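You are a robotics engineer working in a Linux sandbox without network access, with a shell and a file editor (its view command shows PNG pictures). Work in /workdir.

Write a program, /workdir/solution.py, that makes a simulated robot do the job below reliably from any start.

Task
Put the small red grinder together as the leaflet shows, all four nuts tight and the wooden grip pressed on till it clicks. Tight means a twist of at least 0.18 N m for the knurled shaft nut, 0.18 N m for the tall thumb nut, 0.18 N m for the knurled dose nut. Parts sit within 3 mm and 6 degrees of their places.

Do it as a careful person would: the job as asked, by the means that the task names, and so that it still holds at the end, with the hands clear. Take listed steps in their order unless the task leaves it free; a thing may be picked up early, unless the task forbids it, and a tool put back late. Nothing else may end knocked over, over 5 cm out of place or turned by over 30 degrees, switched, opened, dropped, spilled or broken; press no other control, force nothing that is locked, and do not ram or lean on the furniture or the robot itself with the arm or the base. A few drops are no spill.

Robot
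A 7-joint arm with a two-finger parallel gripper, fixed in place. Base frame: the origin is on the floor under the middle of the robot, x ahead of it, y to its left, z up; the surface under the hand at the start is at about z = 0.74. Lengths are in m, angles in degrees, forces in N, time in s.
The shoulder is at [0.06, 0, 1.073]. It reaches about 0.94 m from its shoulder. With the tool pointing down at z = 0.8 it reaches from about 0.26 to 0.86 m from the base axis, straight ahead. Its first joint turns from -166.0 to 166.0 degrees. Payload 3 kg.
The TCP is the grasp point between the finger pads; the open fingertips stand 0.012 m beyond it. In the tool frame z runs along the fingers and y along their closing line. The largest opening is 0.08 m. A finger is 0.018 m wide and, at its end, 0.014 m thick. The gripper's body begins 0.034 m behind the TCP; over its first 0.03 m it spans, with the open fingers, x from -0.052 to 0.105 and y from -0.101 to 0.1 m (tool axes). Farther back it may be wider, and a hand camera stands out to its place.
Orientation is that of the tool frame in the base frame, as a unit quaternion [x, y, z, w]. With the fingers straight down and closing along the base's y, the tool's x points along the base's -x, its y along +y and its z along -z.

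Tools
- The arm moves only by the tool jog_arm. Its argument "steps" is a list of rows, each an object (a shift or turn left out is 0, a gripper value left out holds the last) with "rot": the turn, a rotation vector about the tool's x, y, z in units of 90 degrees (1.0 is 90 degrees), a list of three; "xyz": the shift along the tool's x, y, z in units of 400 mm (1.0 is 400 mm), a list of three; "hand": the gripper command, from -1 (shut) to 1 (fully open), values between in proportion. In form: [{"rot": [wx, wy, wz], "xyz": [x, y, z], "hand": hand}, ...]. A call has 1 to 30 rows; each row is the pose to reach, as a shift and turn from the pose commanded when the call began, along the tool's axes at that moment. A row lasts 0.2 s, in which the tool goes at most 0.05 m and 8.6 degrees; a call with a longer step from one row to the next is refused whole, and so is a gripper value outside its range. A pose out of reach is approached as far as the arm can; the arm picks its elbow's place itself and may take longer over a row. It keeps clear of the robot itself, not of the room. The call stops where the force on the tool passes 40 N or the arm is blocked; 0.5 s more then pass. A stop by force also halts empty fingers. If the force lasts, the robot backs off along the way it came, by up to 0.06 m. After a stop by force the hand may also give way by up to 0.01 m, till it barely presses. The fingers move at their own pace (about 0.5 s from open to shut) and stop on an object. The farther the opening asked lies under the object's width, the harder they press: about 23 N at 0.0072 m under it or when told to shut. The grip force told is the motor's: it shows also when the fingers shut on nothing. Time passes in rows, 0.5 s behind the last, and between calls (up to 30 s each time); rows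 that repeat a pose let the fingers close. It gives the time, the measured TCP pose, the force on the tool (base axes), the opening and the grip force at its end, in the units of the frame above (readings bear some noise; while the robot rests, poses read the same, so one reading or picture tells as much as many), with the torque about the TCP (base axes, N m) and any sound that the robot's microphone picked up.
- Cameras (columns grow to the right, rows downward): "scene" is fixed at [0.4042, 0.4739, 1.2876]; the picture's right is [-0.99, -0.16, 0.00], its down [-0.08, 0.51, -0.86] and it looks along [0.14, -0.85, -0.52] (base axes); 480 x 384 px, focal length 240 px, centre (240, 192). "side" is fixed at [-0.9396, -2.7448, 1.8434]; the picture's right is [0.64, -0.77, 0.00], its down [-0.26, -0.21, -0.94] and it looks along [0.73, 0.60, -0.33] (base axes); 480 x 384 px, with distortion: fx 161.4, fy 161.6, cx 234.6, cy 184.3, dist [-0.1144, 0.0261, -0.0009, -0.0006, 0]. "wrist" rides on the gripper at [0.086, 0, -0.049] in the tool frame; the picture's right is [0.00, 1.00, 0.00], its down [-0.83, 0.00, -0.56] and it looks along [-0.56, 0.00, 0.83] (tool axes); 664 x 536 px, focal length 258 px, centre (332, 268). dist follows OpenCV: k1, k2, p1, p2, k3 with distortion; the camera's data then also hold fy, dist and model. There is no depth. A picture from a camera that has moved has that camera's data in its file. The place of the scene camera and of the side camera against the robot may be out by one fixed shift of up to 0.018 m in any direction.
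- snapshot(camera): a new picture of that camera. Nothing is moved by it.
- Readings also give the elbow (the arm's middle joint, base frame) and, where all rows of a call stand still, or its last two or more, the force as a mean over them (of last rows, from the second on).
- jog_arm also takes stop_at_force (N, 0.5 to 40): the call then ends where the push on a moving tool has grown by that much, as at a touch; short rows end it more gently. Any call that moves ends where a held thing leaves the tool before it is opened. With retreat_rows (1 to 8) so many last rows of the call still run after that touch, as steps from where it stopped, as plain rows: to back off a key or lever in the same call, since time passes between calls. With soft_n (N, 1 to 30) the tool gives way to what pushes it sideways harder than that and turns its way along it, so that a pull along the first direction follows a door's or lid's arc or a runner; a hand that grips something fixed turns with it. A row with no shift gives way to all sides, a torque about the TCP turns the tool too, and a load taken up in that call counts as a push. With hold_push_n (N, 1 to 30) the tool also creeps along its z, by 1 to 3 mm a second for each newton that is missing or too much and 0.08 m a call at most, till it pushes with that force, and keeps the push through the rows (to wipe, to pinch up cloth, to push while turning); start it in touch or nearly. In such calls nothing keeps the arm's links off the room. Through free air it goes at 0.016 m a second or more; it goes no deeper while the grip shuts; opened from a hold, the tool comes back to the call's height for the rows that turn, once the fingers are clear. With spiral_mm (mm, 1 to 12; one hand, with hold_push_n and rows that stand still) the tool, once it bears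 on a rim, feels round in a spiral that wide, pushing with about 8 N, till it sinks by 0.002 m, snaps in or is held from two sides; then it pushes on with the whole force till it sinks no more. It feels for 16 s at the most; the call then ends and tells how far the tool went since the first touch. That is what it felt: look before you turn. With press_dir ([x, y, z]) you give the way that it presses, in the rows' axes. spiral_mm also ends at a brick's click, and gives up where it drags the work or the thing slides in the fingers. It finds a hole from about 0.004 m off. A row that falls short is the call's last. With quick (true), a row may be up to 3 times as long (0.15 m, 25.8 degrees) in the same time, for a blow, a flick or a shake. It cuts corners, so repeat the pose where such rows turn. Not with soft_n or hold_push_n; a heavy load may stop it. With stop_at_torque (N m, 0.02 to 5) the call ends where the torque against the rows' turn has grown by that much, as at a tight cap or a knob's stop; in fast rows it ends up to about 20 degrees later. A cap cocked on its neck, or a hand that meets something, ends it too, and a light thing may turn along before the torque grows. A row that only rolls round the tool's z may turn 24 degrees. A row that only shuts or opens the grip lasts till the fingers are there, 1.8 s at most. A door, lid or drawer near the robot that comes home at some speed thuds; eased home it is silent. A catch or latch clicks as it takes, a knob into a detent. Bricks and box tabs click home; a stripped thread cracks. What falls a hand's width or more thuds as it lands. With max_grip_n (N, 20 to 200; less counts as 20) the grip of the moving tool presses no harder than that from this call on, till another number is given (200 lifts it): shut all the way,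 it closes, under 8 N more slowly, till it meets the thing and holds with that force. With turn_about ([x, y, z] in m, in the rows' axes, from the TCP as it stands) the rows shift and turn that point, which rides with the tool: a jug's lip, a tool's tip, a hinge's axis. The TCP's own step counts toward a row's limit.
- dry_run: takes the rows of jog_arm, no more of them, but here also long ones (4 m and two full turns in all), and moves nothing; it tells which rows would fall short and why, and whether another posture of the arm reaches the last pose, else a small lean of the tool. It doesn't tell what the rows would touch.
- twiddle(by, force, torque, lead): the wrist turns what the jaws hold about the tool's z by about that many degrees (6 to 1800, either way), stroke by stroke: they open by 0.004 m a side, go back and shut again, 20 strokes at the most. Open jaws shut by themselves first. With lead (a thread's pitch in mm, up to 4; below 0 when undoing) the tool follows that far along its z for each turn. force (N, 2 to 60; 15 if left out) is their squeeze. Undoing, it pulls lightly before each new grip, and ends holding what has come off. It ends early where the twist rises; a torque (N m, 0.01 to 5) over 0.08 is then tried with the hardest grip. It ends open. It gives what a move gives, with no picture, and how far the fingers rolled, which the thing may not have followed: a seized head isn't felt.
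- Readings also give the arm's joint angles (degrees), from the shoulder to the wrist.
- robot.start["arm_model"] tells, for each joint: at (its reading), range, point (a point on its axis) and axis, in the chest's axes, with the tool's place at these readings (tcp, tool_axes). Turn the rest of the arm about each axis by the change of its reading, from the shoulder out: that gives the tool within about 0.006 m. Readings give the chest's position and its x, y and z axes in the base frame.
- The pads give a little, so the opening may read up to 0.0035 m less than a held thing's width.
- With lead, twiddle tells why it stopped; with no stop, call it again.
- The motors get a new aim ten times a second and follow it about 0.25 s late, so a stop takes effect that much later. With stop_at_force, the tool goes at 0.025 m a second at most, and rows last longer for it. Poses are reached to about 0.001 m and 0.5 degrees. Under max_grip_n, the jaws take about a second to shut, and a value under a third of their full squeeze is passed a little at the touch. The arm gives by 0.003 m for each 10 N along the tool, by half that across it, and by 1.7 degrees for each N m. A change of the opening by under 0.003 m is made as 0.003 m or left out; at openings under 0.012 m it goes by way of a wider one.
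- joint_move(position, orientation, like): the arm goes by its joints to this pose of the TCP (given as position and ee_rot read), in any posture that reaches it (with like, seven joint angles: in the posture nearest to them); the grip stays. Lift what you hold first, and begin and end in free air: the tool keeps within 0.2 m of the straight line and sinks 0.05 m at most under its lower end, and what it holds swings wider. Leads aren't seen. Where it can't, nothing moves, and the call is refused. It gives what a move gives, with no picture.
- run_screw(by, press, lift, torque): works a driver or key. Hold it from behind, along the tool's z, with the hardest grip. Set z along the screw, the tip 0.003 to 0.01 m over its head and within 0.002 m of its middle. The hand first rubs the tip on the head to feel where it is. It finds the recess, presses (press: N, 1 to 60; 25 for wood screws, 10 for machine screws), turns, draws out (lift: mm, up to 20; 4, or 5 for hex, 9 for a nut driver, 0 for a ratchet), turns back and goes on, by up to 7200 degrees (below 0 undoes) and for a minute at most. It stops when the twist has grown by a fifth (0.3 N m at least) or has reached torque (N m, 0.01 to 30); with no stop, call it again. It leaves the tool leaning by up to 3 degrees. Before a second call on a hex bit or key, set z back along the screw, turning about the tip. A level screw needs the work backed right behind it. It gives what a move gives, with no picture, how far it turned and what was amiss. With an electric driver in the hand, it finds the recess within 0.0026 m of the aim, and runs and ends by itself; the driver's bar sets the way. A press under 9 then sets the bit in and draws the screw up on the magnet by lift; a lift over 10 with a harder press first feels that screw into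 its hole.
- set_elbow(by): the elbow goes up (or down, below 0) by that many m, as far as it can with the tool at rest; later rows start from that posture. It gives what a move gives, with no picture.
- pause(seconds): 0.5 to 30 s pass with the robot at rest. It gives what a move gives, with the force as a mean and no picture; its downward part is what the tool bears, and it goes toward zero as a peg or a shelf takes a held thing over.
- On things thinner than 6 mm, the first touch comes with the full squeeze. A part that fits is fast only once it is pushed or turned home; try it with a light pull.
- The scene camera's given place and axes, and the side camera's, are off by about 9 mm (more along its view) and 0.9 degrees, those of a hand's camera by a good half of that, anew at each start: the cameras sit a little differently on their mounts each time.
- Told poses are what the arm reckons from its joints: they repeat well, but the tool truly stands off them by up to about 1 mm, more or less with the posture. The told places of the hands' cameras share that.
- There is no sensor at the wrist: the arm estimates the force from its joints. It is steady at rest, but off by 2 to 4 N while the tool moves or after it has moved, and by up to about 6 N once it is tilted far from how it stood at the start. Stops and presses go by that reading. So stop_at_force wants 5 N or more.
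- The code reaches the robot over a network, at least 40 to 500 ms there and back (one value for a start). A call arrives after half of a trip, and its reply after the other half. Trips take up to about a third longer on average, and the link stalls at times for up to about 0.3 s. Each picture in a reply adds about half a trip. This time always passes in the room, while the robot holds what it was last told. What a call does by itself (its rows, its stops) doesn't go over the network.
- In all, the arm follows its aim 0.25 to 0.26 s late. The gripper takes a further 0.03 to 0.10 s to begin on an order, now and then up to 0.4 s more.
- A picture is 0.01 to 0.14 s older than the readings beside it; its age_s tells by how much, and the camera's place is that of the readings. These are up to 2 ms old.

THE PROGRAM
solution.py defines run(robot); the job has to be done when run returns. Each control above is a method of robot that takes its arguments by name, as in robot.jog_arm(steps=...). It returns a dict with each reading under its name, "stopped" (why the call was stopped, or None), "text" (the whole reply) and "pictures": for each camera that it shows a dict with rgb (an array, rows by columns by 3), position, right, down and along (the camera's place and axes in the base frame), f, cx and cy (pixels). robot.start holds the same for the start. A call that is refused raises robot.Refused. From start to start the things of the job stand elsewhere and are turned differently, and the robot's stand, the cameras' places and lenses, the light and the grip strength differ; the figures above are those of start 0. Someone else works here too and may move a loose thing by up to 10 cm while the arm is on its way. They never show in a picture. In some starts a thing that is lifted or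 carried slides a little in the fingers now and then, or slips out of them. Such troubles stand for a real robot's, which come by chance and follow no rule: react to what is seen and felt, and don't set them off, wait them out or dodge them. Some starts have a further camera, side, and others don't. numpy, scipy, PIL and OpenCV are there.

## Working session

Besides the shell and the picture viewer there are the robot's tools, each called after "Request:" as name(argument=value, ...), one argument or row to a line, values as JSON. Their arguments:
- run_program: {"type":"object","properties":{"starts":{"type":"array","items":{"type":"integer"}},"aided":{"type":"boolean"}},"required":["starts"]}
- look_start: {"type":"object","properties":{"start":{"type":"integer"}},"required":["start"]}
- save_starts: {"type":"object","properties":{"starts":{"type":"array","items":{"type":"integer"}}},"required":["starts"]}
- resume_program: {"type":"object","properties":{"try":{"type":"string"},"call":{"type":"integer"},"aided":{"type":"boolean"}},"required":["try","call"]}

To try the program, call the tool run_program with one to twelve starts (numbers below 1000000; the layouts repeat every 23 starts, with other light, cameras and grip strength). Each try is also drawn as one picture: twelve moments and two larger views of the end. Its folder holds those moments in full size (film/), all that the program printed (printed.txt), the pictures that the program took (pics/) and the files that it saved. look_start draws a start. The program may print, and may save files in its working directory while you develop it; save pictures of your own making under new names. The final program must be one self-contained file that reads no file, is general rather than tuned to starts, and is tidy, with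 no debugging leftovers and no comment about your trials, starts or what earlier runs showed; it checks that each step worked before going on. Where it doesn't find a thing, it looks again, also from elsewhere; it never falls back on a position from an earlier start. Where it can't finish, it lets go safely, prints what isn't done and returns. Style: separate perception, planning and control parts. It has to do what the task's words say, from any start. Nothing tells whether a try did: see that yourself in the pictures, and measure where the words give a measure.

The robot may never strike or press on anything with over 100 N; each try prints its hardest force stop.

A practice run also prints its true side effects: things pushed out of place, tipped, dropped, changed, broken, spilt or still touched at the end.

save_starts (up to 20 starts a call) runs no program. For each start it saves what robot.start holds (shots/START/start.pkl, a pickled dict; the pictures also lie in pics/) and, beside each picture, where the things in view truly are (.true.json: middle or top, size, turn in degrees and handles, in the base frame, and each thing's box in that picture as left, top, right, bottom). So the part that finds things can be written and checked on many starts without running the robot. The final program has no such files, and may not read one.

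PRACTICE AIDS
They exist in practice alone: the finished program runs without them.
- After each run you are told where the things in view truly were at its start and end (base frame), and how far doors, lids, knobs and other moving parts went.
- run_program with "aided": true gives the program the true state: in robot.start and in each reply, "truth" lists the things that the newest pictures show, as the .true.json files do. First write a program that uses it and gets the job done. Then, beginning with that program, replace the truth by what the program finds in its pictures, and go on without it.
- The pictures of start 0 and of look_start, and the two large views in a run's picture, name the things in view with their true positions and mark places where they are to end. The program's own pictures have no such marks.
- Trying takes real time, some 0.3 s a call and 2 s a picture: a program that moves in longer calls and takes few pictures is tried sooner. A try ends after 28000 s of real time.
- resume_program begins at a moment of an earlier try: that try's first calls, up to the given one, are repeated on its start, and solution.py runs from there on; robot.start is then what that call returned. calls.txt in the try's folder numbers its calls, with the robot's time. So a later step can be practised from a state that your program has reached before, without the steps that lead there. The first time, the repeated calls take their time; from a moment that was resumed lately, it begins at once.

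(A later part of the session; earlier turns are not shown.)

```bash
cd /workdir && cat src/f_plan.py
```

```text
def surface(shape, step):
    points = shape.skin(step)
    return np.float32(points[shape.distance(points) > -0.1 * step])


@functools.lru_cache(maxsize=None)
def finger_points(opening):
    return surface(Shape(*finger_blocks(opening, opening)), 4 * MM)


def placed(poses, points):
    """The points as each of the poses places them; x, y and z come first."""
    poses = np.float32(poses).transpose(1, 0, 2)[:3]
    return poses[..., :3] @ np.float32(points.T) + poses[..., 3:]


HAND_POINTS = surface(HAND, 11 * MM)
HAND_CORNERS = np.vstack([solid.hull() for solid in HAND.solids])
# Margins in mm, from the least that will do, and the cost of having none wider.
FINGER_MARGINS = ((1, 3.0), (2, 1.5), (3.5, 0.5), (6, 0.0))
HAND_MARGINS = ((3.5, 3.0), (7, 1.0), (13, 0.0))
PLAYS = ((6.5, 0.0), (4.5, 0.5), (2.8, 1.5))


class Relief:
    """The tops and undersides of things, or of what they have above some height, over a square of level cells."""

    def __init__(self, things, middle, reach, cell, above=0.0):
        self.low = np.float32(middle[:2]) - reach
        self.cell = cell
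        self.size = int(2 * reach / cell)
        layers = np.full((2, self.size ** 2), -9, np.float32)
        for thing in things:
            if (np.abs(thing.low + thing.high - 2 * middle) < thing.high - thing.low + 2 * reach)[:2].all():
                points = placed(thing.pose[None], thing.shape.skin(1.3 * cell))[:, 0]
                points = points[:, points[2] > above]
                for layer, sign in zip(layers, (1, -1)):
                    np.maximum.at(layer, self.cells(points), sign * points[2])
        layers = layers.reshape(2, self.size, self.size)
        layers[:, [0, -1]] = layers[:, :, [0, -1]] = -9
        self.layers = [cv2.morphologyEx(layer, cv2.MORPH_CLOSE, np.ones((3, 3))) for layer in layers]
        self.grown = {}

    def cells(self, points):
        row, column = (np.clip((points[axis] - self.low[axis]) / self.cell, 0, self.size - 1).astype(np.int32)
                       for axis in (0, 1))
        return row * self.size + column

    def layer(self, index, margin):
        """The tops (0) or the negated undersides (1), grown by a margin in mm."""
        if (index, margin) not in self.grown:
            grow = cv2.dilate if margin > 0 else cv2.erode
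            disc = cv2.getStructuringElement(cv2.MORPH_ELLIPSE, (2 * round(abs(margin) * MM / self.cell) + 1,) * 2)
            layer = grow(self.layers[index], disc) + np.float32(margin * MM)
            layer[[0, -1]] = layer[:, [0, -1]] = -9
            self.grown[index, margin] = layer.ravel()
        return self.grown[index, margin]

    def crowding(self, points, margins, way=()):
        """The cost, for each set of points, of leaving by the corners of a way and then straight up."""
        costs = np.zeros(points.shape[1])
        stops = [np.zeros(3)] + [start + share * (end - start) for start, end in zip([np.zeros(3), *way], way)
                                 for share in (0.1, 0.25, 0.5, 0.75, 1)]
        for stop in stops:
            moved = points + np.float32(np.atleast_2d(stop)).T[..., None]
            cells, here = self.cells(moved), np.full(len(costs), np.inf)
            for margin, cost in margins:
                clear = moved[2] > self.layer(0, margin)[cells]
                if stop is not stops[-1]:
                    clear |= -moved[2] > self.layer(1, margin)[cells]
                here[clear.all(axis=1)] = cost
            costs = np.maximum(costs, here)
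        return costs

    def clears(self, points, margin, way=()):
        return self.crowding(points, [(margin, 0.0)], way) == 0

    def covers(self, points):
        """Whether something hangs or lies over any of the points."""
        undersides = -self.layer(1, -1.5)[self.cells(points)]
        return ((undersides > points[2] + 4 * MM) & (undersides < 8)).any()


class Room:
    """What the arm has to keep clear of: things, and a level floor."""

    def __init__(self, things, floor=TABLE):
        self.things = list(things)
        self.floor = floor
        self.reliefs = {}

    def without(self, thing):
        return Room([other for other in self.things if other is not thing], self.floor)

    def neighbours(self, thing):
        """The loose things that may be in the hand's way to a thing, the worst first."""
        gaps = {other: Room([other]).gaps(thing.points()).min() - (other.high[2] - TABLE)
                for other in self.things if other.loose and other is not thing}
        return [other for other in sorted(gaps, key=gaps.get) if gaps[other] < 0.06]

    @property
    def body(self):
        return next(thing.pose for thing in self.things if thing.kind is BODY)

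    def fixed(self):
        return Room([thing for thing in self.things if not thing.loose], self.floor)

    def whole(self):
        return Relief(self.things, np.zeros(3), 1.2, 4 * MM)

    def astray(self):
        return Relief([thing for thing in self.things if thing.loose], np.zeros(3), 1.2, 8 * MM)

    def headroom(self, points):
        """How far each set of points may sink and stay well above things, wherever a loose one may have been put."""
        tops = np.maximum(self.whole.layer(0, 20)[self.whole.cells(points)],
                          self.astray.layer(0, 120)[self.astray.cells(points)] - 105 * MM)
        return (points[2] - np.maximum(tops, self.floor + 35 * MM)).min(axis=1)

    def about(self, point):
        key = tuple(np.round(point[:2] / 0.05))
        if key not in self.reliefs:
            self.reliefs[key] = Relief(self.things, np.r_[key, 0] * 0.05, 0.26, MM)
        return self.reliefs[key]

    def gaps(self, points):
        """How far each point is from the nearest thing."""
        return np.min([thing.shape.distance(apply(inverse(thing.pose), points)) for thing in self.things], axis=0)

    def heights(self, points):
        return points[2].min(axis=-1) - self.floor

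    def crowding(self, balls):
        """The cost, for each set of the arm's balls, of being so near to things."""
        gaps = balls[..., 2].min(axis=1) - self.floor
        for thing in self.things:
            near = ((balls > thing.low - 80 * MM) & (balls < thing.high + 80 * MM)).all(axis=2)
            if near.any():
                np.minimum.at(gaps, np.nonzero(near)[0], thing.shape.distance(apply(inverse(thing.pose), balls[near])))
        return np.where(gaps > 53 * MM, 6 * np.maximum(0, (82 * MM - gaps) / (27 * MM)) ** 2, np.inf)


class Grasps:
    """Poses of the tool in a thing's frame. A row holds one grasp and those that the thing's symmetry makes of it."""

    def __init__(self, kind, grasps):
        poses, self.widths, self.costs = map(np.array, zip(*grasps))
        count = kind.folds or 36
        turns = np.array([frame(rotation=turn(Z * 2 * np.pi * index / count)) for index in range(count)])
        self.poses = turns @ poses[:, None]


def leaning(lean):
    """The tool's rotation when it points down, but for a lean about its closing line that raises the camera."""
    return turn(Y * lean) @ np.diag([-1.0, 1, -1])


def pinches(kind, hold, lean, heights, backs):
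    """The grasps of one hold with the tool leaning so far about the fingers' closing line."""
    rotation = leaning(lean)
    yaws = np.arange(0, 360 / kind.folds, 360 / hold.turns) * DEG if kind.folds else [0.0]
    touched = np.array(list(itertools.product((-3.5 * MM, 3.5 * MM), np.array([-1, 1]) * (hold.width / 2 - MM), [hold.span.mean()])))
    for (rank, height), place, back in itertools.product(heights, hold.places, backs if lean else [0]):
        pose = frame(np.r_[place, height] + back * np.sign(lean) * X - PAD_MIDDLE * rotation[:, 2], rotation)
        line = apply(inverse(pose), np.r_[place, 0] + np.linspace(*hold.span, 100)[:, None] * Z)
        contact = np.mean(np.abs(line[:, ::2] - [0, PAD_MIDDLE]).max(axis=1) < 8.5 * MM) * np.ptp(hold.span)
        cost = hold.cost + 0.4 * rank + back / (6 * MM) + 2 * max(0.0, 1 - contact / (9 * MM))
        for turned in (frame(rotation=turn(Z * yaw)) for yaw in yaws if contact > min(4 * MM, 0.9 * np.ptp(hold.span))):
            if (kind.shape.distance(apply(turned, np.r_[place, 0] + touched)).max() < 2 * MM
                    and kind.shape.distance(apply(turned @ pose, finger_points(hold.width + 2 * MM))).min() > 0.2 * MM):
                yield turned @ pose, hold.width, cost


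@functools.lru_cache(maxsize=None)
def fitting_grasps(kind):
    """Every pinch across the thing's axis by which it can be fitted."""
    leans = np.r_[0:45:5, 45:141 if kind.rolls else 61:7.5] * DEG
    grasps = []
    for hold, lean in itertools.product(kind.holds, np.r_[leans, -leans[1:]]):
        lowest = hold.floor + 1.8 * MM + 8.6 * MM * np.cos(lean) + 9 * MM * abs(np.sin(lean))
        grasps += pinches(kind, hold, lean, enumerate(np.unique(np.maximum(hold.heights, lowest))), hold.backs)
    return Grasps(kind, grasps)


@functools.lru_cache(maxsize=None)
def stretching_grasps(kind):
    """Finely graded pinches with the fingertips, for a thing at the very end of the arm's reach."""
    hold = kind.holds[0]
    heights = list(enumerate(hold.heights[-1] + np.array([0, 1.5]) * MM))
    return Grasps(kind, [grasp for lean in np.arange(0, 40, 0.75) * DEG
                         for grasp in pinches(kind, hold, lean, heights, np.array([0, 2, 4]) * MM)])


@functools.lru_cache(maxsize=None)
def turning_grasps(kind):
    """Pinches across the thing's axis from every side, its underside too."""
    grasps = []
    for hold, lean in itertools.product([*kind.holds, *kind.spare_holds], np.arange(-174, 181, 6) * DEG):
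        heights = [(0, hold.span.mean()), *enumerate(hold.heights, 1), *enumerate(hold.span.sum() - hold.heights, 1)]
        grasps += pinches(kind, hold, lean, heights, (0, 4 * MM)[:1 + (hold.width > 8 * MM)])
    return Grasps(kind, grasps)


@functools.lru_cache(maxsize=None)
def slanting_grasps(kind):
    """Pinches of a lying thing by its ends or corners: good enough to shift it, but not to fit it."""
    skin, grasps = kind.shape.skin(MM), []
    skin = skin[np.abs(skin[:, 0]) < 3 * MM]
    for slant, height, lean, back in itertools.product(
            np.arange(-70, 71, 10) * DEG, np.linspace(0.2, 0.8, 5) * kind.shape.high[2],
            np.arange(-40, 41, 10) * DEG, np.array([0, 3.5]) * MM):
        flat = turn(X * slant) @ np.array([-Y, Z, -X]).T
        strip = (skin - height * Z) @ flat
        strip = strip[np.abs(strip[:, 0]) < 9 * MM]
        if not len(strip):
            continue
        ends = np.array([strip[side * strip[:, 1] > (side * strip[:, 1]).max() - 0.4 * MM].mean(axis=0) for side in (-1, 1)])
        width, skew = round(np.ptp(strip[:, 1]) / (2 * MM)) * 2 * MM, np.abs(ends[:, 0]).max()
        if skew < 5.5 * MM:
            pose = frame(height * Z + flat @ [0, ends[:, 1].mean(), -back], flat @ turn(Y * lean)) @ frame(-PAD_MIDDLE * Z)
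            if kind.shape.distance(apply(pose, finger_points(width + 4 * MM))).min() > 0.2 * MM:
                grasps.append((pose, width, (skew + back) / (3 * MM)))
    return Grasps(kind, grasps)


def releases(kind, grasp):
    """The rotations at which a thing so gripped may be let go over the table, and the cost of how it will then lie."""
    leans = np.arange(-180, 180, 6)
    rotations = np.array([leaning(lean * DEG) for lean in leans]) @ grasp[:3, :3].T
    rests = kind.tips_to(rotations)
    costs = (rests + np.roll(rests, 1) + np.roll(rests, -1)) / (12 * DEG) + tilt(rotations) / (6 * DEG)
    return [(rotation, cost) for lean, rotation, cost in zip(leans, rotations, costs) if -55 < lean < 75]


class Access(NamedTuple):
    """How the hand gets at a thing: its way out when open, and its way out when it holds the thing."""
    cost: float
    thing: Thing
    grasp: np.ndarray
    joints: np.ndarray
    width: float
    opening: float
    open_way: tuple
    held_way: tuple


class Site:
    """The ways to get at a thing at one pose among others, worked out as they are asked for.

    For a place where the thing is to be put, held_way says how it gets there; it goes ahead of the hand.
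    """

    def __init__(self, chain, others, thing, grasps, held_way=None, cost=0.0):
        self.chain = chain
        self.others = others
        self.thing = thing
        self.grasps = grasps
        self.held_way = held_way
        self.tools = thing.pose @ grasps.poses
        lean = np.pi - tilt(self.tools)
        lowest = self.tools[..., 2, 3] + (self.tools[..., 2, :3] @ HAND_CORNERS.T).min(axis=-1) - others.floor
        self.costs = np.where((lean < 75 * DEG) & chain.spans(self.tools), cost + (lean / (30 * DEG)) ** 2, np.inf)
        self.costs += np.where(lowest > 3.5 * MM, np.maximum(0, 1 - lowest / (10 * MM)), np.inf)
        if held_way:
            self.costs[(self.tools[..., :3, 3] - thing.middle) @ held_way[-1] < 0] = np.inf
        self.accesses = {}

    def own(self):
        """The thing's own relief. One that is held may have slid against the fingertips, which does not hinder them."""
        pose = self.thing.pose if self.held_way is None else shifted(self.thing.pose, -2.5 * MM * Z)
        return Relief([Thing(self.thing.kind, pose)], self.thing.middle, self.thing.shape.span + 20 * MM, MM)

    def lifts(self):
        """The ways by which the thing itself can leave its place, and their costs."""
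        if self.held_way is not None:
            return [(self.held_way, 0.0)]
        points = placed(self.thing.pose[None], self.thing.shape.skin(2 * MM))
        near, rise, low = self.others.about(self.thing.middle), 4 * MM * Z, self.thing.low[2]
        if 12 * MM < low - TABLE < 30 * MM:  # it may lie on the grinder's base, under the doser
            near = Relief(self.others.things, self.thing.middle, self.thing.shape.span + 60 * MM, MM, low + 10 * MM)
        ways = [(rise, rise + 45 * MM * level(angle)) for angle in np.arange(0, 360, 30) * DEG]
        return [((), 0.0)] * (not near.covers(points)) + [(way, 1.5) for way in ways if near.clears(points, -1.5, way)[0]]

    def passes(self, points, margin, way):
        """Whether each set of points gets past the thing itself: by a straight way, if there is one, and then up."""
        free = self.own.clears(points + np.float32(way[0]).T[..., None] if way else points, margin)
        for share in (0, 0.15, 0.35, 0.6) if way else ():
            local = apply(inverse(self.thing.pose), points.transpose(1, 2, 0) + share * way[0][:, None])
            near = np.linalg.norm(local - self.thing.shape.middle, axis=2) < self.thing.shape.span + margin * MM
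            free[np.nonzero(near)[0][self.thing.shape.distance(local[near]) < 0.6 * margin * MM]] = False
        return free

    def best(self, rows):
        """For each row of grasps, the cheapest access or None."""
        fresh = [row for row in rows if row not in self.accesses]
< truncated lines 303-489 >
...rn best

    def transfer(self, room, thing, step, body):
        """The next move that brings the thing to the step's seat, and whether it ends there.

        If it cannot go there at once, it is put down elsewhere to be gripped anew, or a neighbour is put aside.
        """
        others, grasps = room.without(thing), fitting_grasps(thing.kind)
        picks, seats = self.picks(others, thing, grasps), self.seats(others, step, body, grasps)
        direct = pair(picks, seats)
        if direct and direct.cost < 11:
            return direct, True
        move = self.freeing(room, thing, grasps) or self.detour(others, picks, seats, direct.cost + 3 if direct else np.inf)
        if not move and not (direct and direct.cost < 16) and tilt(thing.pose) > 10 * DEG:
            move = self.righting(others, thing)
        if not move and not direct:
            move = self.clearing(room, thing)
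        if not move and not direct:
            move = self.nudging(room, thing)
            self.barred.append((thing.kind, self.spare_spot(others, thing)))
        return (move, False) if move else (direct, True)

    def detour(self, others, picks, seats, limit):
        """The best move to a spare place from which the thing can go on to its seat."""
        best, thing, grasps = None, picks[0].thing, picks[0].grasps
        for place in self.spare_places(others, thing, grasps):
            first = pair(picks, [place], limit)
            if first:
                settled = Thing(thing.kind, thing.kind.settled(place.thing.pose))
                second = pair(self.picks(others, settled, grasps), seats, min(limit - first.cost, 11))
                if second:
                    best, limit = first, 0.85 * (first.cost + second.cost)
        return best

    def righting(self, others, thing):
        """A move that turns a fallen thing as far toward upright as the hand can, and lets it tip the rest of the way."""
        grasps, picks, best = turning_grasps(thing.kind), [], None
        for site in self.picks(others, thing, grasps):
            rows = np.flatnonzero(np.isfinite(site.costs.min(axis=1)))
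            picks += [(grasps.costs[row] + pick.cost, pick) for row, pick in zip(rows, site.best(rows)) if pick]
        picks.sort(key=lambda entry: entry[0] + min(cost for _, cost in releases(thing.kind, entry[1].grasp)))
        for cost, pick in picks[:12]:
            place = self.placing(self.tipped_places(others, thing, Grasps(thing.kind, [(pick.grasp, pick.width, 0.0)])))
            if place and tilt(place.thing.pose) < max(tilt(thing.pose) - 30 * DEG, 10 * DEG):
                best = min(filter(None, [best, Transfer(cost + place.cost, pick, place)]), key=lambda move: move.cost)
        return best

    def makeshifts(self, thing):
        """Sets of pinches that will do to shift a thing as it lies."""
        small_and_lying = thing.lying and thing.shape.span < 40 * MM
        far = np.linalg.norm(thing.middle - self.chain.shoulder) > 0.8
        return [grasps(thing.kind) for grasps, apt in
                ((slanting_grasps, small_and_lying), (turning_grasps, True), (stretching_grasps, far)) if apt]

    def clearing(self, room, thing):
        """A move that takes a thing from a tight corner into the open as it lies, by any pinch that will hold."""
        others, best = room.without(thing), None
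        spot, choices = self.spare_spot(others, thing), self.makeshifts(thing)
        rests = [frame(spot, turn(Z * yaw * DEG)) @ thing.kind.grounded(thing.pose[:3, :3]) for yaw in range(0, 360, 45)]
        for grasps in choices:
            places = [Site(self.chain, others, Thing(thing.kind, rest), grasps, ()) for rest in rests]
            best = pair(self.picks(others, thing, grasps), places, best.cost if best else np.inf) or best
        return best or next(filter(None, (self.freeing(room, thing, grasps, 16) for grasps in choices)), None)

    def nudging(self, room, thing):
        """A shove toward the open for a thing that could be pinched there, or a move that makes room for that."""
        others = room.without(thing)
        free = Thing(thing.kind, frame(self.spare_spot(others, thing)) @ thing.kind.grounded(thing.pose[:3, :3]))
        if all(self.effort(others.things, free, grasps) > 11 for grasps in self.makeshifts(free)):
            return None
        return self.shove(others, thing) or self.shove(others.fixed, thing) and self.first_aside(room, room.neighbours(thing))

    def shove(self, others, thing):
        """The stroke that takes a thing the farthest from what is fixed, toward the middle of its half of the table."""
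        home = apply(others.body, (60 * MM, np.copysign(0.28, apply(inverse(others.body), thing.middle)[1]), 0))
        shifts = np.array([[length * MM * level(angle * DEG) for length in range(0, 91, 6)] for angle in range(0, 360, 15)])
        skins, ends = apply(thing.pose, thing.shape.skin(thing.shape.span / 8)) + MM * Z + shifts[..., None, :], thing.middle + shifts
        gaps = others.gaps(skins).min(axis=-1)
        merits = (np.minimum(others.fixed.gaps(skins).min(axis=-1), 25 * MM) - 0.5 * np.linalg.norm(ends - home, axis=-1)
                  + np.minimum(others.fixed.gaps(ends * [1, 1, 0] + (TABLE + 0.14) * Z), 0.12))
        gains = (merits - merits[0, 0]) * np.logical_and.accumulate(gaps > min(gaps[0, 0] - MM, 0), axis=1)
        shifts, gains = shifts[:, 3::4].reshape(-1, 3), gains[:, 3::4].ravel()
        for shift, opening in itertools.product(shifts[np.argsort(-gains)[:np.sum(gains > 6 * MM)]], (0, 80 * MM)):
            stance = self.stance(others, shoves(thing, shift, opening), opening)
            if stance:
                return Nudge(thing, shifted(thing.pose, shift), *stance, opening)
        return None

    def aside(self, room, thing, grasps, limit=np.inf):
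        others = room.without(thing)
        return pair(self.picks(others, thing, grasps), self.spare_places(others, thing, grasps), limit)

    def first_aside(self, room, things):
        return next(filter(None, (self.aside(room, thing, fitting_grasps(thing.kind), 12) for thing in things)), None)

    def freeing(self, room, thing, grasps, limit=12):
        """A move that takes away a loose neighbour that is in the way."""
        near, effort = room.neighbours(thing), self.effort(room.things, thing, grasps, limit)
        for gone in [[other] for other in near] + [near] * (len(near) > 1):
            if self.effort([other for other in room.things if other not in gone], thing, grasps, limit) < effort - 2:
                move = self.first_aside(room, gone)
                if move:
                    return move
        return None

    def effort(self, things, thing, grasps=None, limit=12):
        """The least cost of getting at the thing among the others, up to a limit."""
        sites = self.picks(Room(things).without(thing), thing, grasps or fitting_grasps(thing.kind))
        there_and_back = pair(sites, sites, 2 * limit)
        return there_and_back.pick.cost if there_and_back else limit

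    def walled_in(self, room, thing, earlier, body):
        """Whether the thing will be harder to get at, or beyond reach, once the parts of the earlier steps are fitted."""
        fixed = room.fixed.things
        built = fixed + [Thing(step.kind, body @ step.seat) for step in earlier]
        later = self.effort(built, thing)
        return (later > 4 and later > self.effort(fixed, thing) + 1.5
                or later > 10 and all(self.effort(built, thing, grasps) > 10 for grasps in self.makeshifts(thing)))

    def vantage(self, room, joints, mount, points, distance, earlier=(), leans=(34, 22, 46, 10, 58)):
        """A tool pose and posture from which the camera sees the points, from another side than the earlier views."""
        target = points.mean(axis=0)
        choices = list(itertools.product((1, 1.2, 1.45, 1.8), range(len(leans)), np.arange(0, 360, 20) * DEG))
        cameras = np.array([gaze(target, scale * distance, azimuth, leans[rank] * DEG) for scale, rank, azimuth in choices])
        tools = cameras @ inverse(mount.true)
        postures, slack = self.chain.solve(tools)
        moving = placed(tools, np.vstack([HAND_POINTS, finger_points(0.08)]))
        costs = (np.array([3 * (scale - 1) + 0.25 * rank for scale, rank, _ in choices])
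                 + self.chain.strain(postures, slack) + 0.2 * np.abs(postures - joints).max(axis=1)
                 + 3 * room.crowding(self.chain.links(postures)))
        costs[~room.whole.clears(moving, 24) | (moving[2].min(axis=1) < max(room.floor, TABLE + 0.1) + 20 * MM)] = np.inf
        for view in earlier:
            angle = np.arccos(np.clip(cameras[:, :3, 2] @ unit(target - view.camera[:3, 3]), -1, 1))
            costs += 4 * np.maximum(0, 1 - angle / (55 * DEG))
        screens = [(thing.shape, thing.pose) for thing in room.things if thing.high[2] > points[:, 2].min() + 20 * MM]
        best, limit = None, np.inf
        for index in np.argsort(costs):
            if costs[index] >= limit:
                break
            cost = costs[index] + 6 * screened(points, cameras[index, :3, 3], screens).mean()
            if cost < limit:
                best, limit = (tools[index], postures[index]), cost - 0.2
        return best

    def stance(self, room, strokes, opening):
        """Of some strokes (lists of tool poses), the one with the most room and ease, with its first posture."""
        strokes, costs = np.array(strokes), np.zeros(len(strokes))
        for points, margins in ((finger_points(opening), FINGER_MARGINS), (HAND_POINTS, HAND_MARGINS)):
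            for tools in strokes.swapaxes(0, 1) if len(strokes) else ():
                live = np.isfinite(costs)
                moved = placed(tools[live], points)
                costs[live] += np.where(room.heights(moved) > margins[0][0] * MM,
                                        room.about(strokes[0, 0, :3, 3]).crowding(moved, margins), np.inf)
        strokes, costs = strokes[np.isfinite(costs)], costs[np.isfinite(costs)]
        for tools in strokes.swapaxes(0, 1)[::-1] if len(strokes) else ():
            postures, slack = self.chain.solve(tools)
            costs += self.chain.strain(postures, slack) + room.crowding(self.chain.links(postures))
        return (strokes[costs.argmin()], postures[costs.argmin()]) if np.isfinite(costs).any() else None

    def swing(self, room, first, last, moving, margin, lowest):
        """The tool's poses as the joints go from one posture to another; None if things or a least height are in the way."""
        postures = np.linspace(first, last, 2 + int(np.abs(last - first).max() / (1.5 * DEG)))
        arc = self.chain.forward(postures)[0]
        points = placed(arc, moving)
        free = points[2].min() > lowest and room.whole.clears(points, margin).all()
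        return arc if free and room.crowding(self.chain.links(postures)).max() < 1.5 + 30 / margin ** 2 else None

    def climb(self, room, tool, joints, height, moving):
        """The poses by which the tool gets up to a height, and the posture there.

        It rises straight as far as that is easy for the arm, and then at a slant toward easier reach.
        """
        rise = max(0.0, height - tool[2, 3])
        straight = np.array([shifted(tool, share * rise * Z) for share in np.linspace(0, 1, 2 + int(rise / 0.025))])
        postures, slack = self.chain.solve(straight, joints)
        easy = (slack > np.clip(slack[0] - DEG, 0, 6 * DEG)) & (postures[:, 3] < 158 * DEG)
        top = np.argmin(np.r_[easy[1:], False])
        if top == len(straight) - 1:
            return straight[top:], postures[top]
        outward = (tool[:3, 3] - self.chain.shoulder) * [1, 1, 0]
        easier = heading(outward) + np.pi * (np.linalg.norm(outward) > 0.5)
        further, ends = self.chain.solve(np.array([
            shifted(straight[-1], shift * level(easier + side * DEG))
            for shift in (0.03, 0.06, 0.1, 0.16, 0.24) for side in (0, 30, -30, 60, -60)]), postures[top])
        for posture in further[self.chain.ease(further, ends) > 6 * DEG]:
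            arc = self.swing(room, postures[top], posture, moving, 4, room.floor)
            if arc is not None:
                return np.vstack([straight[top:top + 1], arc[1:]]), posture
        top = np.argmin(np.r_[(slack[1:] >= 0) & (postures[1:, 3] < 173 * DEG), False])
        return straight[top:top + 1], postures[top]

    def skim(self, room, postures, moving, ends):
        """The tool's poses for the postures, lowered as far as things, the arm and the heights of the two ends allow."""
        arc = self.chain.forward(postures)[0]
        most = np.maximum(0, room.headroom(placed(arc, moving)))
        most[[0, -1]] = np.minimum(most[[0, -1]], arc[[0, -1], 2, 3] - ends)
        drops, easy = np.zeros(len(arc)), np.ones(len(arc), bool)
        for share in (0.25, 0.5, 0.75, 1):
            joints, slack = self.chain.solve(np.array([shifted(pose, -share * drop * Z) for pose, drop in zip(arc, most)]), postures)
            easy &= self.chain.strain(joints, slack) + room.crowding(self.chain.links(joints)) < 4
            easy &= (self.chain.ease(joints, slack) > 5 * DEG) & (joints[:, 5] > 10 * DEG)
            drops[easy] = share * most[easy]
        along = np.cumsum([0] + [max(shift, 0.2 * swing) for shift, swing in map(apart, arc, arc[1:])])
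        drops = (drops + 1.2 * np.maximum(0, np.abs(along - along[:, None]) - 15 * MM)).min(axis=1)
        return np.array([shifted(pose, -max(0.0, drop) * Z) for pose, drop in zip(arc, drops)])

    def route(self, room, start, joints, goal, goal_joints, carried, low):
        """Legs of tool poses from start to goal: up, across as the joints swing, and down.

        carried are the points of the fingers and of what they hold, in the tool's frame. On the way across they
        stay above all that is loose, since it may have been moved. A low way spares what slips a deep fall.
        """
        moving = np.vstack([HAND_POINTS, carried])
        lowest = max(room.floor, TABLE + 0.1) + 15 * MM
        for height in np.arange(min(start[2, 3], goal[2, 3]), TABLE + 0.6, 0.02):
            if all(placed(tool[None], moving)[2].min() + max(0.0, height - tool[2, 3]) > lowest for tool in (start, goal)):
                rising, first = self.climb(room, start, joints, height, moving)
                sinking, last = self.climb(room, goal, goal_joints, height, moving)
                arc = self.swing(room, first, last, moving, 16, lowest)
                if arc is not None:
                    if low:
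                        ends = [tool[2, 3] if len(way) == 1 else way[-1][2, 3] for tool, way in ((start, rising), (goal, sinking))]
                        arc = self.skim(room, np.linspace(first, last, len(arc)), moving, ends)
                    way = np.vstack([rising[:-1], arc, sinking[:-1][::-1]])
                    return [way[:1], way[1:], goal[None]]
        return None
```

```bash
cd /workdir && sed -n 300,492p src/f_plan.py
```

```text
    def best(self, rows):
        """For each row of grasps, the cheapest access or None."""
        fresh = [row for row in rows if row not in self.accesses]
        self.accesses.update(dict.fromkeys(fresh))
        for width in np.unique(self.grasps.widths[fresh]):
            wanted = np.isin(np.arange(len(self.costs)), fresh) & (self.grasps.widths == width)
            chosen = np.argwhere(np.isfinite(self.costs) & wanted[:, None])
            for some in batches(len(chosen), 150):
                for (row, _), access in zip(chosen[some], self.assess(tuple(chosen[some].T), width)):
                    if access.cost < (self.accesses[row].cost if self.accesses[row] else np.inf):
                        self.accesses[row] = access
        return [self.accesses[row] for row in rows]

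    def postures(self, tools):
        """The arm's postures for the tool's poses, and their costs. The elbow swings aside if the forearm needs room."""
        joints, slack = self.chain.solve(tools)
        crowding = self.others.crowding(self.chain.links(joints))
        costs, tight = self.chain.strain(joints, slack) + crowding, np.flatnonzero((crowding > 5) & (slack > 0))
        for seeds in joints[tight] + np.radians([[[0, 0, swing, 0, -swing, 0, 0]] for swing in (55, -55)]) if len(tight) else ():
            swung, slack = self.chain.solve(tools[tight], seeds)
            cost = 1 + self.chain.strain(swung, slack) + self.others.crowding(self.chain.links(swung))
            better = cost < costs[tight]
            joints[tight[better]], costs[tight[better]] = swung[better], cost[better]
        return joints, costs

    def assess(self, chosen, width):
        tools, near = self.tools[chosen], self.others.about(self.thing.middle)
        hand, shut = placed(tools, HAND_POINTS), placed(tools, finger_points(width))
        costs, openings, backed = np.full(len(tools), np.inf), np.zeros(len(tools)), np.zeros(len(tools), bool)
        back = -60 * MM * tools[:, :3, 2]
        for slanting in (False, True):
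            rest = np.flatnonzero((costs > 2) & (tools[:, 2, 2] > -0.98) if slanting else costs > 0)
            way = (back[rest],) if slanting else ()
            extra = slanting + near.crowding(hand[:, rest], HAND_MARGINS, way)
            extra[~self.passes(hand[:, rest], HAND_MARGINS[0][0], way)] = np.inf
            for play, cost in PLAYS:
                opening = float(np.clip(width + 2 * play * MM, 13 * MM, 80 * MM))
                live = extra + cost < costs[rest]
                index, live_way = rest[live], tuple(corner[live] for corner in way)
                fingers = placed(tools[index], finger_points(opening))
                total = extra[live] + cost + near.crowding(fingers, FINGER_MARGINS, live_way)
                better = (total < costs[index]) & self.passes(fingers, 1, live_way) & (self.others.heights(fingers) > MM)
                costs[index[better]], openings[index[better]], backed[index[better]] = total[better], opening, slanting
        lift = np.full(len(tools), -1)
        for number, (way, cost) in enumerate(self.lifts):
            rest = np.flatnonzero(np.isfinite(costs) & (lift < 0))
            extra = 0.5 * near.crowding(shut[:, rest], FINGER_MARGINS, way) + cost
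            good = np.isfinite(extra) & near.clears(hand[:, rest], HAND_MARGINS[0][0], way)
            costs[rest[good]] += extra[good]
            lift[rest[good]] = number
        costs[lift < 0] = np.inf
        joints, live = np.zeros((len(tools), 7)), lift >= 0
        if live.any():
            joints[live], strain = self.postures(tools[live])
            costs[live] += self.costs[chosen][live] + strain
            hovers = tools.copy()
            hovers[:, :3, 3] += back * backed[:, None]
            hovers[:, 2, 3] = np.maximum(hovers[:, 2, 3], self.thing.high[2] + 37 * MM)
            costs[np.flatnonzero(live)[self.chain.solve(hovers[live], joints[live])[1] < 0]] = np.inf
            for corner in (self.held_way or ())[-2:]:
                costs[live] += self.chain.strain(*self.chain.solve(frame(corner) @ tools[live], joints[live])) / 2
        return [Access(costs[index], self.thing, grasp, joints[index], width, openings[index],
                       (back[index],) if backed[index] else (), self.lifts[lift[index]][0] if live[index] else ())
                for index, grasp in enumerate(self.grasps.poses[chosen])]


class Transfer(NamedTuple):
    cost: float
    pick: Access
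    place: Access


class Nudge(NamedTuple):
    """A stroke of the tool by which a fingertip shoves a thing to the end pose."""
    thing: Thing
    end: np.ndarray
    stroke: np.ndarray
    joints: np.ndarray
    opening: float


def shoves(thing, shift, opening):
    """Strokes (poses of the tool) that begin with a fingertip just behind a thing and take it along by the shift."""
    way, centre, starts = unit(shift), apply(thing.pose, thing.kind.centre), []
    rear = (apply(thing.pose, thing.shape.skin(2 * MM)) @ way).min() - 3 * MM
    for side, yaw, lean in itertools.product((1, -1) if opening else (0,), range(0, 360, 15), (-31, -24, -12, 0, 15, 30, 42)):
        rotation, finger = turn(Z * yaw * DEG) @ leaning(lean * DEG), finger_points(opening)
        finger = finger[side * finger[:, 1] >= 0] @ rotation.T
        tip = finger[finger[:, 2] < finger[:, 2].min() + np.clip(centre[2] - thing.low[2], 5 * MM, 12 * MM)]
        beside = finger[finger[:, 2] < finger[:, 2].min() + thing.high[2] - thing.low[2]]
        place = (centre - tip.mean(axis=0)) * [1, 1, 0]
        place += (rear - ((beside + place) @ way).max()) * way + (thing.low[2] - finger[:, 2].min()) * Z
        starts += [frame(place + gap * Z, rotation) for gap in (2 * MM, 4.5 * MM, 8 * MM) if gap < centre[2] - thing.low[2]]
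    starts = np.array(starts)
    own = Relief([thing], thing.middle, thing.shape.span + 20 * MM, MM)
    starts = starts[own.clears(placed(starts, finger_points(opening)), 2) & own.clears(placed(starts, HAND_POINTS), 6)]
    return np.array([frame(share * shift) for share in np.linspace(0, 1, 5)]) @ starts[:, None]


def pair(picks, places, limit=np.inf):
    """The cheapest way to take a thing from one of the picks to one of the places without letting go."""
    costs, best = picks[0].grasps.costs, None
    for pick, place in itertools.product(picks, places) if picks[0].lifts else ():
        bounds = costs + pick.costs.min(axis=1) + place.costs.min(axis=1)
        order = np.argsort(bounds)
        for rows in np.array_split(order, 1 + pick.costs.size // 150):
            rows = rows[bounds[rows] < limit]
            if not len(rows):
                break
            rows = [row for row, first in zip(rows, pick.best(rows))
                    if first and costs[row] + first.cost + place.costs[row].min() < limit]
            for row, first, last in zip(rows, pick.best(rows), place.best(rows)):
                if last and costs[row] + first.cost + last.cost < limit:
                    best = Transfer(costs[row] + first.cost + last.cost, first, last)
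                    limit = best.cost
    return best


def raised(tool, height):
    """The tool's pose lifted, if need be, till the fingertips are at that height."""
    return shifted(tool, max(0.0, height - apply(tool, finger_points(30 * MM))[:, 2].min()) * Z)


def gaze(target, distance, azimuth, lean):
    """A camera that looks at the target, leaning from straight down toward the azimuth."""
    rotation = turn(Z * azimuth) @ turn(-Y * lean) @ np.array([Y, X, -Z])
    return frame(target - distance * rotation[:, 2], rotation)


class Planner:
    """Chooses grasps, places to look from and ways between them."""

    def __init__(self, chain):
        self.chain = chain
        self.shunned = []
        self.barred = []

    def seats(self, others, step, body, grasps):
        """The sites at which a step's part may be let go: on its seat or, where that is too tight, just above."""
        return [Site(self.chain, others, Thing(step.kind, shifted(step.landing(body), drop * Z)), grasps,
                     tuple(body[:3, :3] @ corner for corner in way), drop / (2.5 * MM))
                for drop in step.drops for way in step.ways]

    def spare_spot(self, others, thing):
        """The spot on the table that is farthest from other things and still in easy reach, unless it is of no use."""
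        relief = Room(others.things + [thing]).whole
        spots = apply(others.body, np.mgrid[-140:200:4, -520:521:4, 0:1].reshape(3, -1).T * MM)
        free, lofty = (cv2.distanceTransform(np.uint8(relief.layers[0] < top), cv2.DIST_L2, 5).ravel()[relief.cells(spots.T)]
                       * relief.cell for top in (0, TABLE + 40 * MM))
        reach = np.linalg.norm((spots - self.chain.shoulder)[:, :2], axis=1)
        footprint = np.linalg.norm((thing.points() - thing.middle)[:, :2], axis=1).max()
        merits = (np.minimum(free, thing.shape.span + max(0.06, 2 * thing.shape.high[2])) + 0.4 * np.minimum(lofty, 0.15)
                  + 20 * np.minimum(free, footprint + 20 * MM) - 30 * (reach - 0.55) ** 4
                  - 0.02 * np.linalg.norm(spots - thing.middle, axis=1))
        for kind, spot in self.barred:
            merits -= 0.1 * (kind is thing.kind) * (np.linalg.norm(spots - spot, axis=1) < 0.12)
        return spots[merits.argmax()]

    def spare_places(self, others, thing, grasps):
        """Sites on a spare spot, with the thing turned every way in which it can rest."""
        spot = self.spare_spot(others, thing)
        rests = [(0, 0.0), (90, 0.0), (102, 0.5), (115, 1.5)] if thing.kind.rolls else [(0, 0.0)]
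        return [Site(self.chain, others, Thing(thing.kind, frame(spot, turn(Z * yaw * DEG)) @ thing.kind.resting(rest)),
                     grasps, (), cost)
                for rest, cost in rests for yaw in (range(0, 360, 45) if rest or thing.kind.folds else [0])]

    def tipped_places(self, others, thing, grasps):
        """Sites on or just over a spare spot for a thing that is held one way; the more upright it ends, the cheaper."""
        spot, sites = self.spare_spot(others, thing), []
        for (rotation, cost), drop, yaw in itertools.product(
                releases(thing.kind, grasps.poses[0, 0]), (0, 5 * MM, 10 * MM, 16 * MM), range(0, 360, 45)):
            pose = frame(spot + drop * Z, turn(Z * yaw * DEG)) @ thing.kind.grounded(rotation)
            sites.append(Site(self.chain, others, Thing(thing.kind, pose), grasps, (), 3 + drop / (4 * MM) + cost))
        return sites

    def picks(self, others, thing, grasps):
        """The sites at which the thing can be picked up. Grasps like those that have failed there cost more."""
        sites = [Site(self.chain, others, version, grasps) for version in thing.versions()]
        for site, tool in itertools.product(sites, self.shunned):
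            if np.linalg.norm(tool[:3, 3] - thing.middle) < thing.shape.span + 10 * MM:
                site.costs += 3 * np.exp(-((site.tools - tool)[..., :3, :3] ** 2).sum(axis=(2, 3)) / 0.4)
        return sites

    def placing(self, sites):
        """The best access at any of the sites, for a thing that is already held."""
        best = None
        for site in sorted(sites, key=lambda site: site.costs.min()):
            if site.costs.min() < (best.cost if best else np.inf):
                best = min(filter(None, [best, *site.best([0])]), key=lambda access: access.cost, default=None)
        return best

    def transfer(self, room, thing, step, body):
        """The next move that brings the thing to the step's seat, and whether it ends there.
```

```bash
cd /workdir && cat src/h_hand.py
```

```text
class Worker:
    """Moves about the table, looks at things, picks them up and puts them down."""

    def __init__(self, robot):
        self.arm = Arm(robot)
        self.planner = Planner(self.arm.chain)
        self.bench = None
        self.load = None
        self.grasp = None
        self.given_up = []
        self.first_view = View(robot.start["pictures"]["wrist"], self.arm.pose, self.arm.opening, self.arm.mount)
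        azimuths = heading(self.arm.pose[:3, 3]) + np.radians([0, 40, -40, -80, 80])
        self.lookouts = itertools.cycle([None] + [reach * level(azimuth) + (TABLE + 0.1) * Z
                                                  for reach in (0.62, 0.5, 0.75) for azimuth in azimuths])

    @property
    def room(self):
        """Till the table has been surveyed, the hand stays above all that may stand on it."""
        if self.bench and self.bench.surveyed:
            return Room(self.bench.things)
        return Room(self.bench.things if self.bench else [], TABLE + 0.27)

    @property
    def carried(self):
        return Thing(self.load.kind, self.arm.pose @ self.load.pose)

    # Moving

    def travel(self, goal, joints):
        """Goes to a pose by a free way. Near things it rises and sinks by feel."""
        arm, room, carried = self.arm, self.room, finger_points(round(self.arm.opening, 3))
        if self.load:
            carried = np.vstack([carried, apply(self.load.pose, self.load.shape.skin(6 * MM))])
        wishes = goal, joints, carried, bool(self.load) and not self.bench.missing
        legs = (self.planner.route(room, arm.aim, arm.joints, *wishes)
                or self.planner.route(Room(room.things), arm.aim, arm.chain.solve(arm.aim[None])[0][0], *wishes))
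        if legs is None:
            self.leave((), min(arm.aim[2, 3] + 0.08, TABLE + 0.35))
            raise Setback("there is no free way")
        ends = placed(np.array([arm.aim, goal]), np.vstack([HAND_POINTS, carried]))
        hemmed_in, tight = ~room.whole.clears(ends, 10) | [False, ends[2, 1].min() < TABLE + 0.1]
        arrived = (not hemmed_in or arm.feel(legs[0][0], 12, 5 * MM)) and arm.follow(legs[:2])
        self.check_load()
        if arrived:
            self.mind_elbow(room, joints)
        if arrived and apart(arm.aim, goal)[0] > 1.5 * MM:
            arrived = arm.feel(goal, 8, 5 * MM) if tight else arm.follow(legs[2:])
            self.check_load()
        if not arrived or apart(arm.pose, goal)[0] > 6 * MM:
            raise Setback("the arm was stopped on its way")

    def mind_elbow(self, room, joints):
        """Undoes the elbow's drift from a planned posture, and does so exactly where the forearm will be short of room."""
        arm, chain = self.arm, self.arm.chain
        arm.raise_elbow(joints)
        drifted = chain.solve(chain.forward(joints[None])[0], arm.joints)[0]
        planned, feared = room.crowding(chain.links(np.vstack([joints, drifted])))
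        posture = chain.solve(arm.aim[None], joints)[0][0]
        stages = 1 + int(np.abs(posture - arm.joints).max() / (30 * DEG))
        if feared > max(3.5, planned + 0.5) and stages <= 3 and not arm.flipped:
            for stage in np.linspace(arm.joints, posture, stages + 1)[1:]:
                arm.take_posture(chain.solve(arm.aim[None], stage)[0][0])

    def unwind(self):
        """If the shoulder or the forearm has swung round, sets it right, high above everything."""
        arm = self.arm
        if arm.flipped or abs(arm.joints[4]) > 95 * DEG:
            try:
                self.upright(0.5 * level(heading(arm.pose[:3, 3])) + (TABLE + 0.42) * Z, arm.opening, 0)
            except Setback:
                self.leave((), TABLE + 0.4)
            if arm.pose[2, 3] > TABLE + 0.38:
                arm.take_posture(arm.chain.solve(arm.pose[None])[0][0])

    def check_load(self):
        if self.load and abs(self.arm.opening - self.load.opening) > min(5 * MM, self.load.opening / 2):
            raise Setback(f"the {self.load.kind.name} has slipped")

    def leave(self, way, height):
        """Draws the tool out by the corners of a way, then up till the fingers are so high."""
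        start = self.arm.aim
        for corner in way:
            self.arm.feel(shifted(start, corner), 12)
        self.arm.feel(raised(self.arm.aim, height), 12)

    # Looking

    def views(self, points, distance, count=1, earlier=(), **wishes):
        """Pictures of the points from so many sides."""
        views = []
        for _ in range(count):
            stance = self.planner.vantage(self.room, self.arm.joints, self.arm.mount, points, distance,
                                          [*earlier, *views], **wishes)
            if stance:
                self.travel(*stance)
                views.append(self.arm.look())
        return views

    def explore(self):
        """Finds the grinder, calibrates the camera on it and surveys the table; tells whether the grinder was seen."""
        self.bench, self.arm.mount.error = None, np.eye(4)
        lookout = next(self.lookouts)
        views = [self.first_view] if lookout is None else self.views(lookout[None], 0.4)
        body = find_body(views[0]) if views else None
        if body is None:
            return False
        bench = self.bench = Bench(body)
        views = self.views(apply(body, np.array([[45, 0, 190]]) * MM), 0.2, 6)
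        if bench.calibrate(views) < 0.55:
            raise Setback("the grinder does not show clearly")
        views += self.survey()
        bench.adjust(views, 5)
        bench.things += find_easels(bench.body.pose, views) + [Thing(NEXT_TABLE, bench.body.pose)]
        bench.search(views, 0.5)
        bench.search(views, 0.3)
        bench.surveyed = True
        return True

    def survey(self, distance=0.38, leans=(22, 34, 10, 46)):
        patch = np.array(list(itertools.product((-60, 0, 60), (-80, 0, 80), [5])))
        places = ([(180, y, 0) for y in range(-450, 451, 225)] + [(-50, y, 0) for y in (420, 180)]
                  + [(-150, 0, 0)] + [(-50, y, 0) for y in (-180, -420)])
        return [view for place in places for view in
                self.views(apply(self.bench.body.pose, (patch + place) * MM), distance, leans=leans)]

    def seek(self):
        """Looks for whatever is missing: where it was lost, then all over the table, then once more from other sides."""
        bench, views = self.bench, []
        rounds = [(bench.clue, lambda: self.scan(bench.clue), 0.5)] * (bench.clue is not None)
        rounds += [(None, lambda: self.survey(0.3), 0.42), (None, lambda: self.survey(0.3, (46, 34, 58, 22)), 0.33)]
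        for about, look, least in rounds:
            wanted = [kind for kind in bench.missing if kind not in self.given_up]
            if not wanted:
                break
            bench.surveyed = bench.fallen.isdisjoint(wanted)
            try:
                views = look() + views[:10]
            finally:
                bench.surveyed = True
            bench.search(views[:10], 0.5, about)
            for kind in wanted:
                if kind.holds and kind in bench.missing:
                    self.rummage(kind, views, least)
        bench.search(views, 0.3)
        bench.clue, self.given_up = None, list(bench.missing)

    def scan(self, about):
        """Views of the table about a point, and of the grinder if a thing has fallen near it."""
        bench = self.bench
        views = self.views(about * [1, 1, 0] + np.array([0.08 * level(angle) + (TABLE + 0.01) * Z for angle in range(6)]), 0.3, 3)
        grinder = apply(bench.body.pose, np.array([(0, 0, 150), (112, 0, 110), (150, 0, 20), (100, 90, 5), (100, -90, 5)]) * MM)
        if not bench.surveyed and np.linalg.norm((grinder - about)[:, :2], axis=1).min() < 0.15:
            views += self.views(grinder, 0.26, 5, leans=(34, 46, 22, 58, 10))
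        return views

    def rummage(self, kind, views, least):
        """Has a close look wherever the views suggest that a thing lies, any way up, till it is found."""
        bench = self.bench
        for suspect in Rummage(bench.body.pose, views, kind, bench.things).suspects():
            bench.things.append(suspect)
            try:
                close = self.views(suspect.points(), 0.15 + 1.5 * kind.shape.span, 3)
            finally:
                bench.things.remove(suspect)
            score, pose = Rummage(bench.body.pose, close, kind, bench.things).match(suspect.middle)
            if score > least:
                return bench.add(kind, pose)

    def examine(self, points, distance, count):
        """Has a close look at a place on the table, and at the loose things around it."""
        views = self.views(points, distance, count)
        if not self.bench.review(views, points.mean(axis=0)):
            raise Setback("something is not where it was")
        return views

    # Handling

    def pick(self, access, views):
        """Grips a thing that the views show and lifts it a little."""
        arm, planned = self.arm, access.thing
        thing = min(self.bench.loose(planned.kind), key=lambda other: np.linalg.norm(other.middle - planned.middle))
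        name, back, clear = thing.kind.name, (0, *access.open_way)[-1], thing.high[2] + 25 * MM
        self.planner.shunned.append(planned.pose @ access.grasp)
        arm.spread(access.opening)
        self.travel(raised(shifted(planned.pose @ access.grasp, back), clear), access.joints)
        view = arm.look()
        there = all(self.bench.confirm(thing, some) is not False for some in ([view], views + [view]))
        pose = min((version.pose for version in thing.versions()), key=lambda pose: apart(pose, planned.pose)[1])
        if not there or np.greater(apart(pose, planned.pose), (5 * MM, 8 * DEG)).any():
            self.planner.shunned.pop()
            raise Setback(f"the {name} is not where it was")
        tool = pose @ access.grasp
        arm.follow([[raised(shifted(tool, back), clear - 8 * MM)]])
        try:
            if not all(arm.feel(shifted(tool, corner), step=3 * MM) for corner in (*access.open_way, 0)):
                raise Setback(f"something is in the way to the {name}")
            if arm.reading["stopped"]:
                arm.follow([[shifted(arm.aim, 0.7 * MM * Z)]])
            arm.spread(0)
            if not max(access.width - 4.5 * MM, 0.7 * MM) < arm.opening < access.width + 2.5 * MM:
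                raise Setback(f"the fingers did not close well on the {name}")
            view = arm.look()
            miss = apply(inverse(tool), view.tool[:3, 3]) * [1, 0, 1]
            self.load, self.grasp = Load(thing.kind, frame(-miss) @ inverse(access.grasp), view), access.grasp
        except Setback:
            arm.spread(access.opening)
            self.leave(access.open_way, clear)
            raise
        self.planner.shunned.pop()
        self.bench.things.remove(thing)
        start = arm.aim
        for corner in (*access.held_way, (0, *access.held_way)[-1] + 25 * MM * Z):
            arm.feel(shifted(start, corner), 12)
            self.check_load()

    def replan(self, sites):
        """The best access for the load as it now sits in the fingers; sites gives the places for some grasps."""
        self.grasp = inverse(self.load.pose)
        access = self.planner.placing(sites(Grasps(self.load.kind, [(self.grasp, self.load.opening + MM, 0.0)])))
        if access is None:
            raise Setback(f"the {self.load.kind.name} cannot be placed as it is held")
        return access

    def bring(self, access, height, sites):
        """Carries the load till its foot is at that height over its place, and looks how it sits in the fingers.

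        Gives the access, chosen anew if the load has slid, the tool's pose at the place, and the view.
        """
        for _ in range(5):
            place = access.thing.pose @ access.grasp @ inverse(self.grasp)
            hover = shifted(place, (0, *access.held_way)[-1])
            self.travel(shifted(hover, max(12 * MM, height - hover[2, 3]) * Z) @ inverse(self.load.pose), access.joints)
            view = self.arm.look()
            if self.load.track(view) < 0.28:
                raise Setback(f"the {self.load.kind.name} has shifted in the fingers")
            if np.less(apart(self.load.pose, inverse(self.grasp)), (2.5 * MM, 3 * DEG)).all():
                return access, place @ inverse(self.load.pose), view
            access = self.replan(sites)
        raise Setback(f"the {self.load.kind.name} keeps sliding in the fingers")

    def release(self, access, thing):
        self.arm.spread(access.opening)
        self.load = None
        self.bench.things.append(thing)
        self.leave(access.open_way, thing.high[2] + 20 * MM)

    def spare_places(self, grasps):
        wishes = self.room, self.carried, grasps
        return self.planner.spare_places(*wishes) + self.planner.tipped_places(*wishes)

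    def set_down(self, access):
        """Puts the load on the table."""
        access, tool, _ = self.bring(access, access.thing.pose[2, 3] + 25 * MM, self.spare_places)
        self.arm.feel(shifted(tool, -2 * MM * Z), 5, 2 * MM)
        self.check_load()
        thing = Thing(self.load.kind, self.load.kind.settled(access.thing.pose), loose=True)
        self.release(access, thing)
        if apart(thing.pose, access.thing.pose)[1] > 26 * DEG or thing.kind in self.bench.fallen:
            self.bench.drop(thing)

    def shift(self, move):
        """Moves a loose thing to a spare place, once that is seen to be still free."""
        self.examine(move.place.thing.points(), 0.28, 1)
        thing = move.pick.thing
        self.pick(move.pick, self.examine(thing.points(), 0.17 + thing.shape.span, 2))
        self.set_down(move.place)

    def nudge(self, move):
        """Shoves a thing along the table with a fingertip. It may roll or turn, so it has to be found anew."""
        arm, clear = self.arm, move.thing.high[2] + 25 * MM
        arm.spread(move.opening)
        self.travel(raised(move.stroke[0], clear), move.joints)
        if arm.feel(move.stroke[0], step=3 * MM):
            arm.feel(move.stroke[-1], 8, 3 * MM)
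        self.leave([3 * MM * unit((move.thing.pose - move.end)[:3, 3])], clear)
        self.bench.drop(move.thing)

    def holding(self):
        """Whether the load is still between the fingers, once they have had time to close."""
        if self.load:
            self.arm.rest()
        return bool(self.load) and self.arm.opening > 0.7 * MM

    def recover(self):
        """After a setback: frees the hand, and finds again what has been lost."""
        if self.holding():
            try:
                self.load.opening = self.arm.opening
                self.set_down(self.replan(self.spare_places))
            except Setback as setback:
                print(setback)
                self.put_down_blindly()
        if self.load:
            self.bench.drop(self.carried)
            self.load = None
        self.unwind()
        if self.bench and self.bench.clue is not None:
            self.seek()

    def put_down_blindly(self):
        """Lowers whatever is in the fingers onto a spare spot till it touches, and lets go."""
        arm = self.arm
        if self.holding():
            spot = self.planner.spare_spot(self.room, self.carried)
            tool = self.upright(spot + 15 * MM * Z, arm.opening, 2 * self.load.shape.span)
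            arm.feel(tool, 5, 2 * MM)
            arm.spread(arm.opening + 14 * MM)
            self.leave((), TABLE + 0.12)

    def upright(self, point, opening, above):
        """Goes so far above a point with the tool pointing down; gives the tool's pose at the point."""
        strokes = [[frame(point, turn(Z * yaw * DEG) @ leaning(0))] for yaw in range(0, 360, 15)]
        (tool,), joints = self.stance(self.room, strokes, opening)
        self.travel(shifted(tool, above * Z), joints)
        return tool

    def stance(self, room, strokes, opening):
        stance = self.planner.stance(room, strokes, opening)
        if stance is None:
            raise Setback("there is no room for the hand")
        return stance
```

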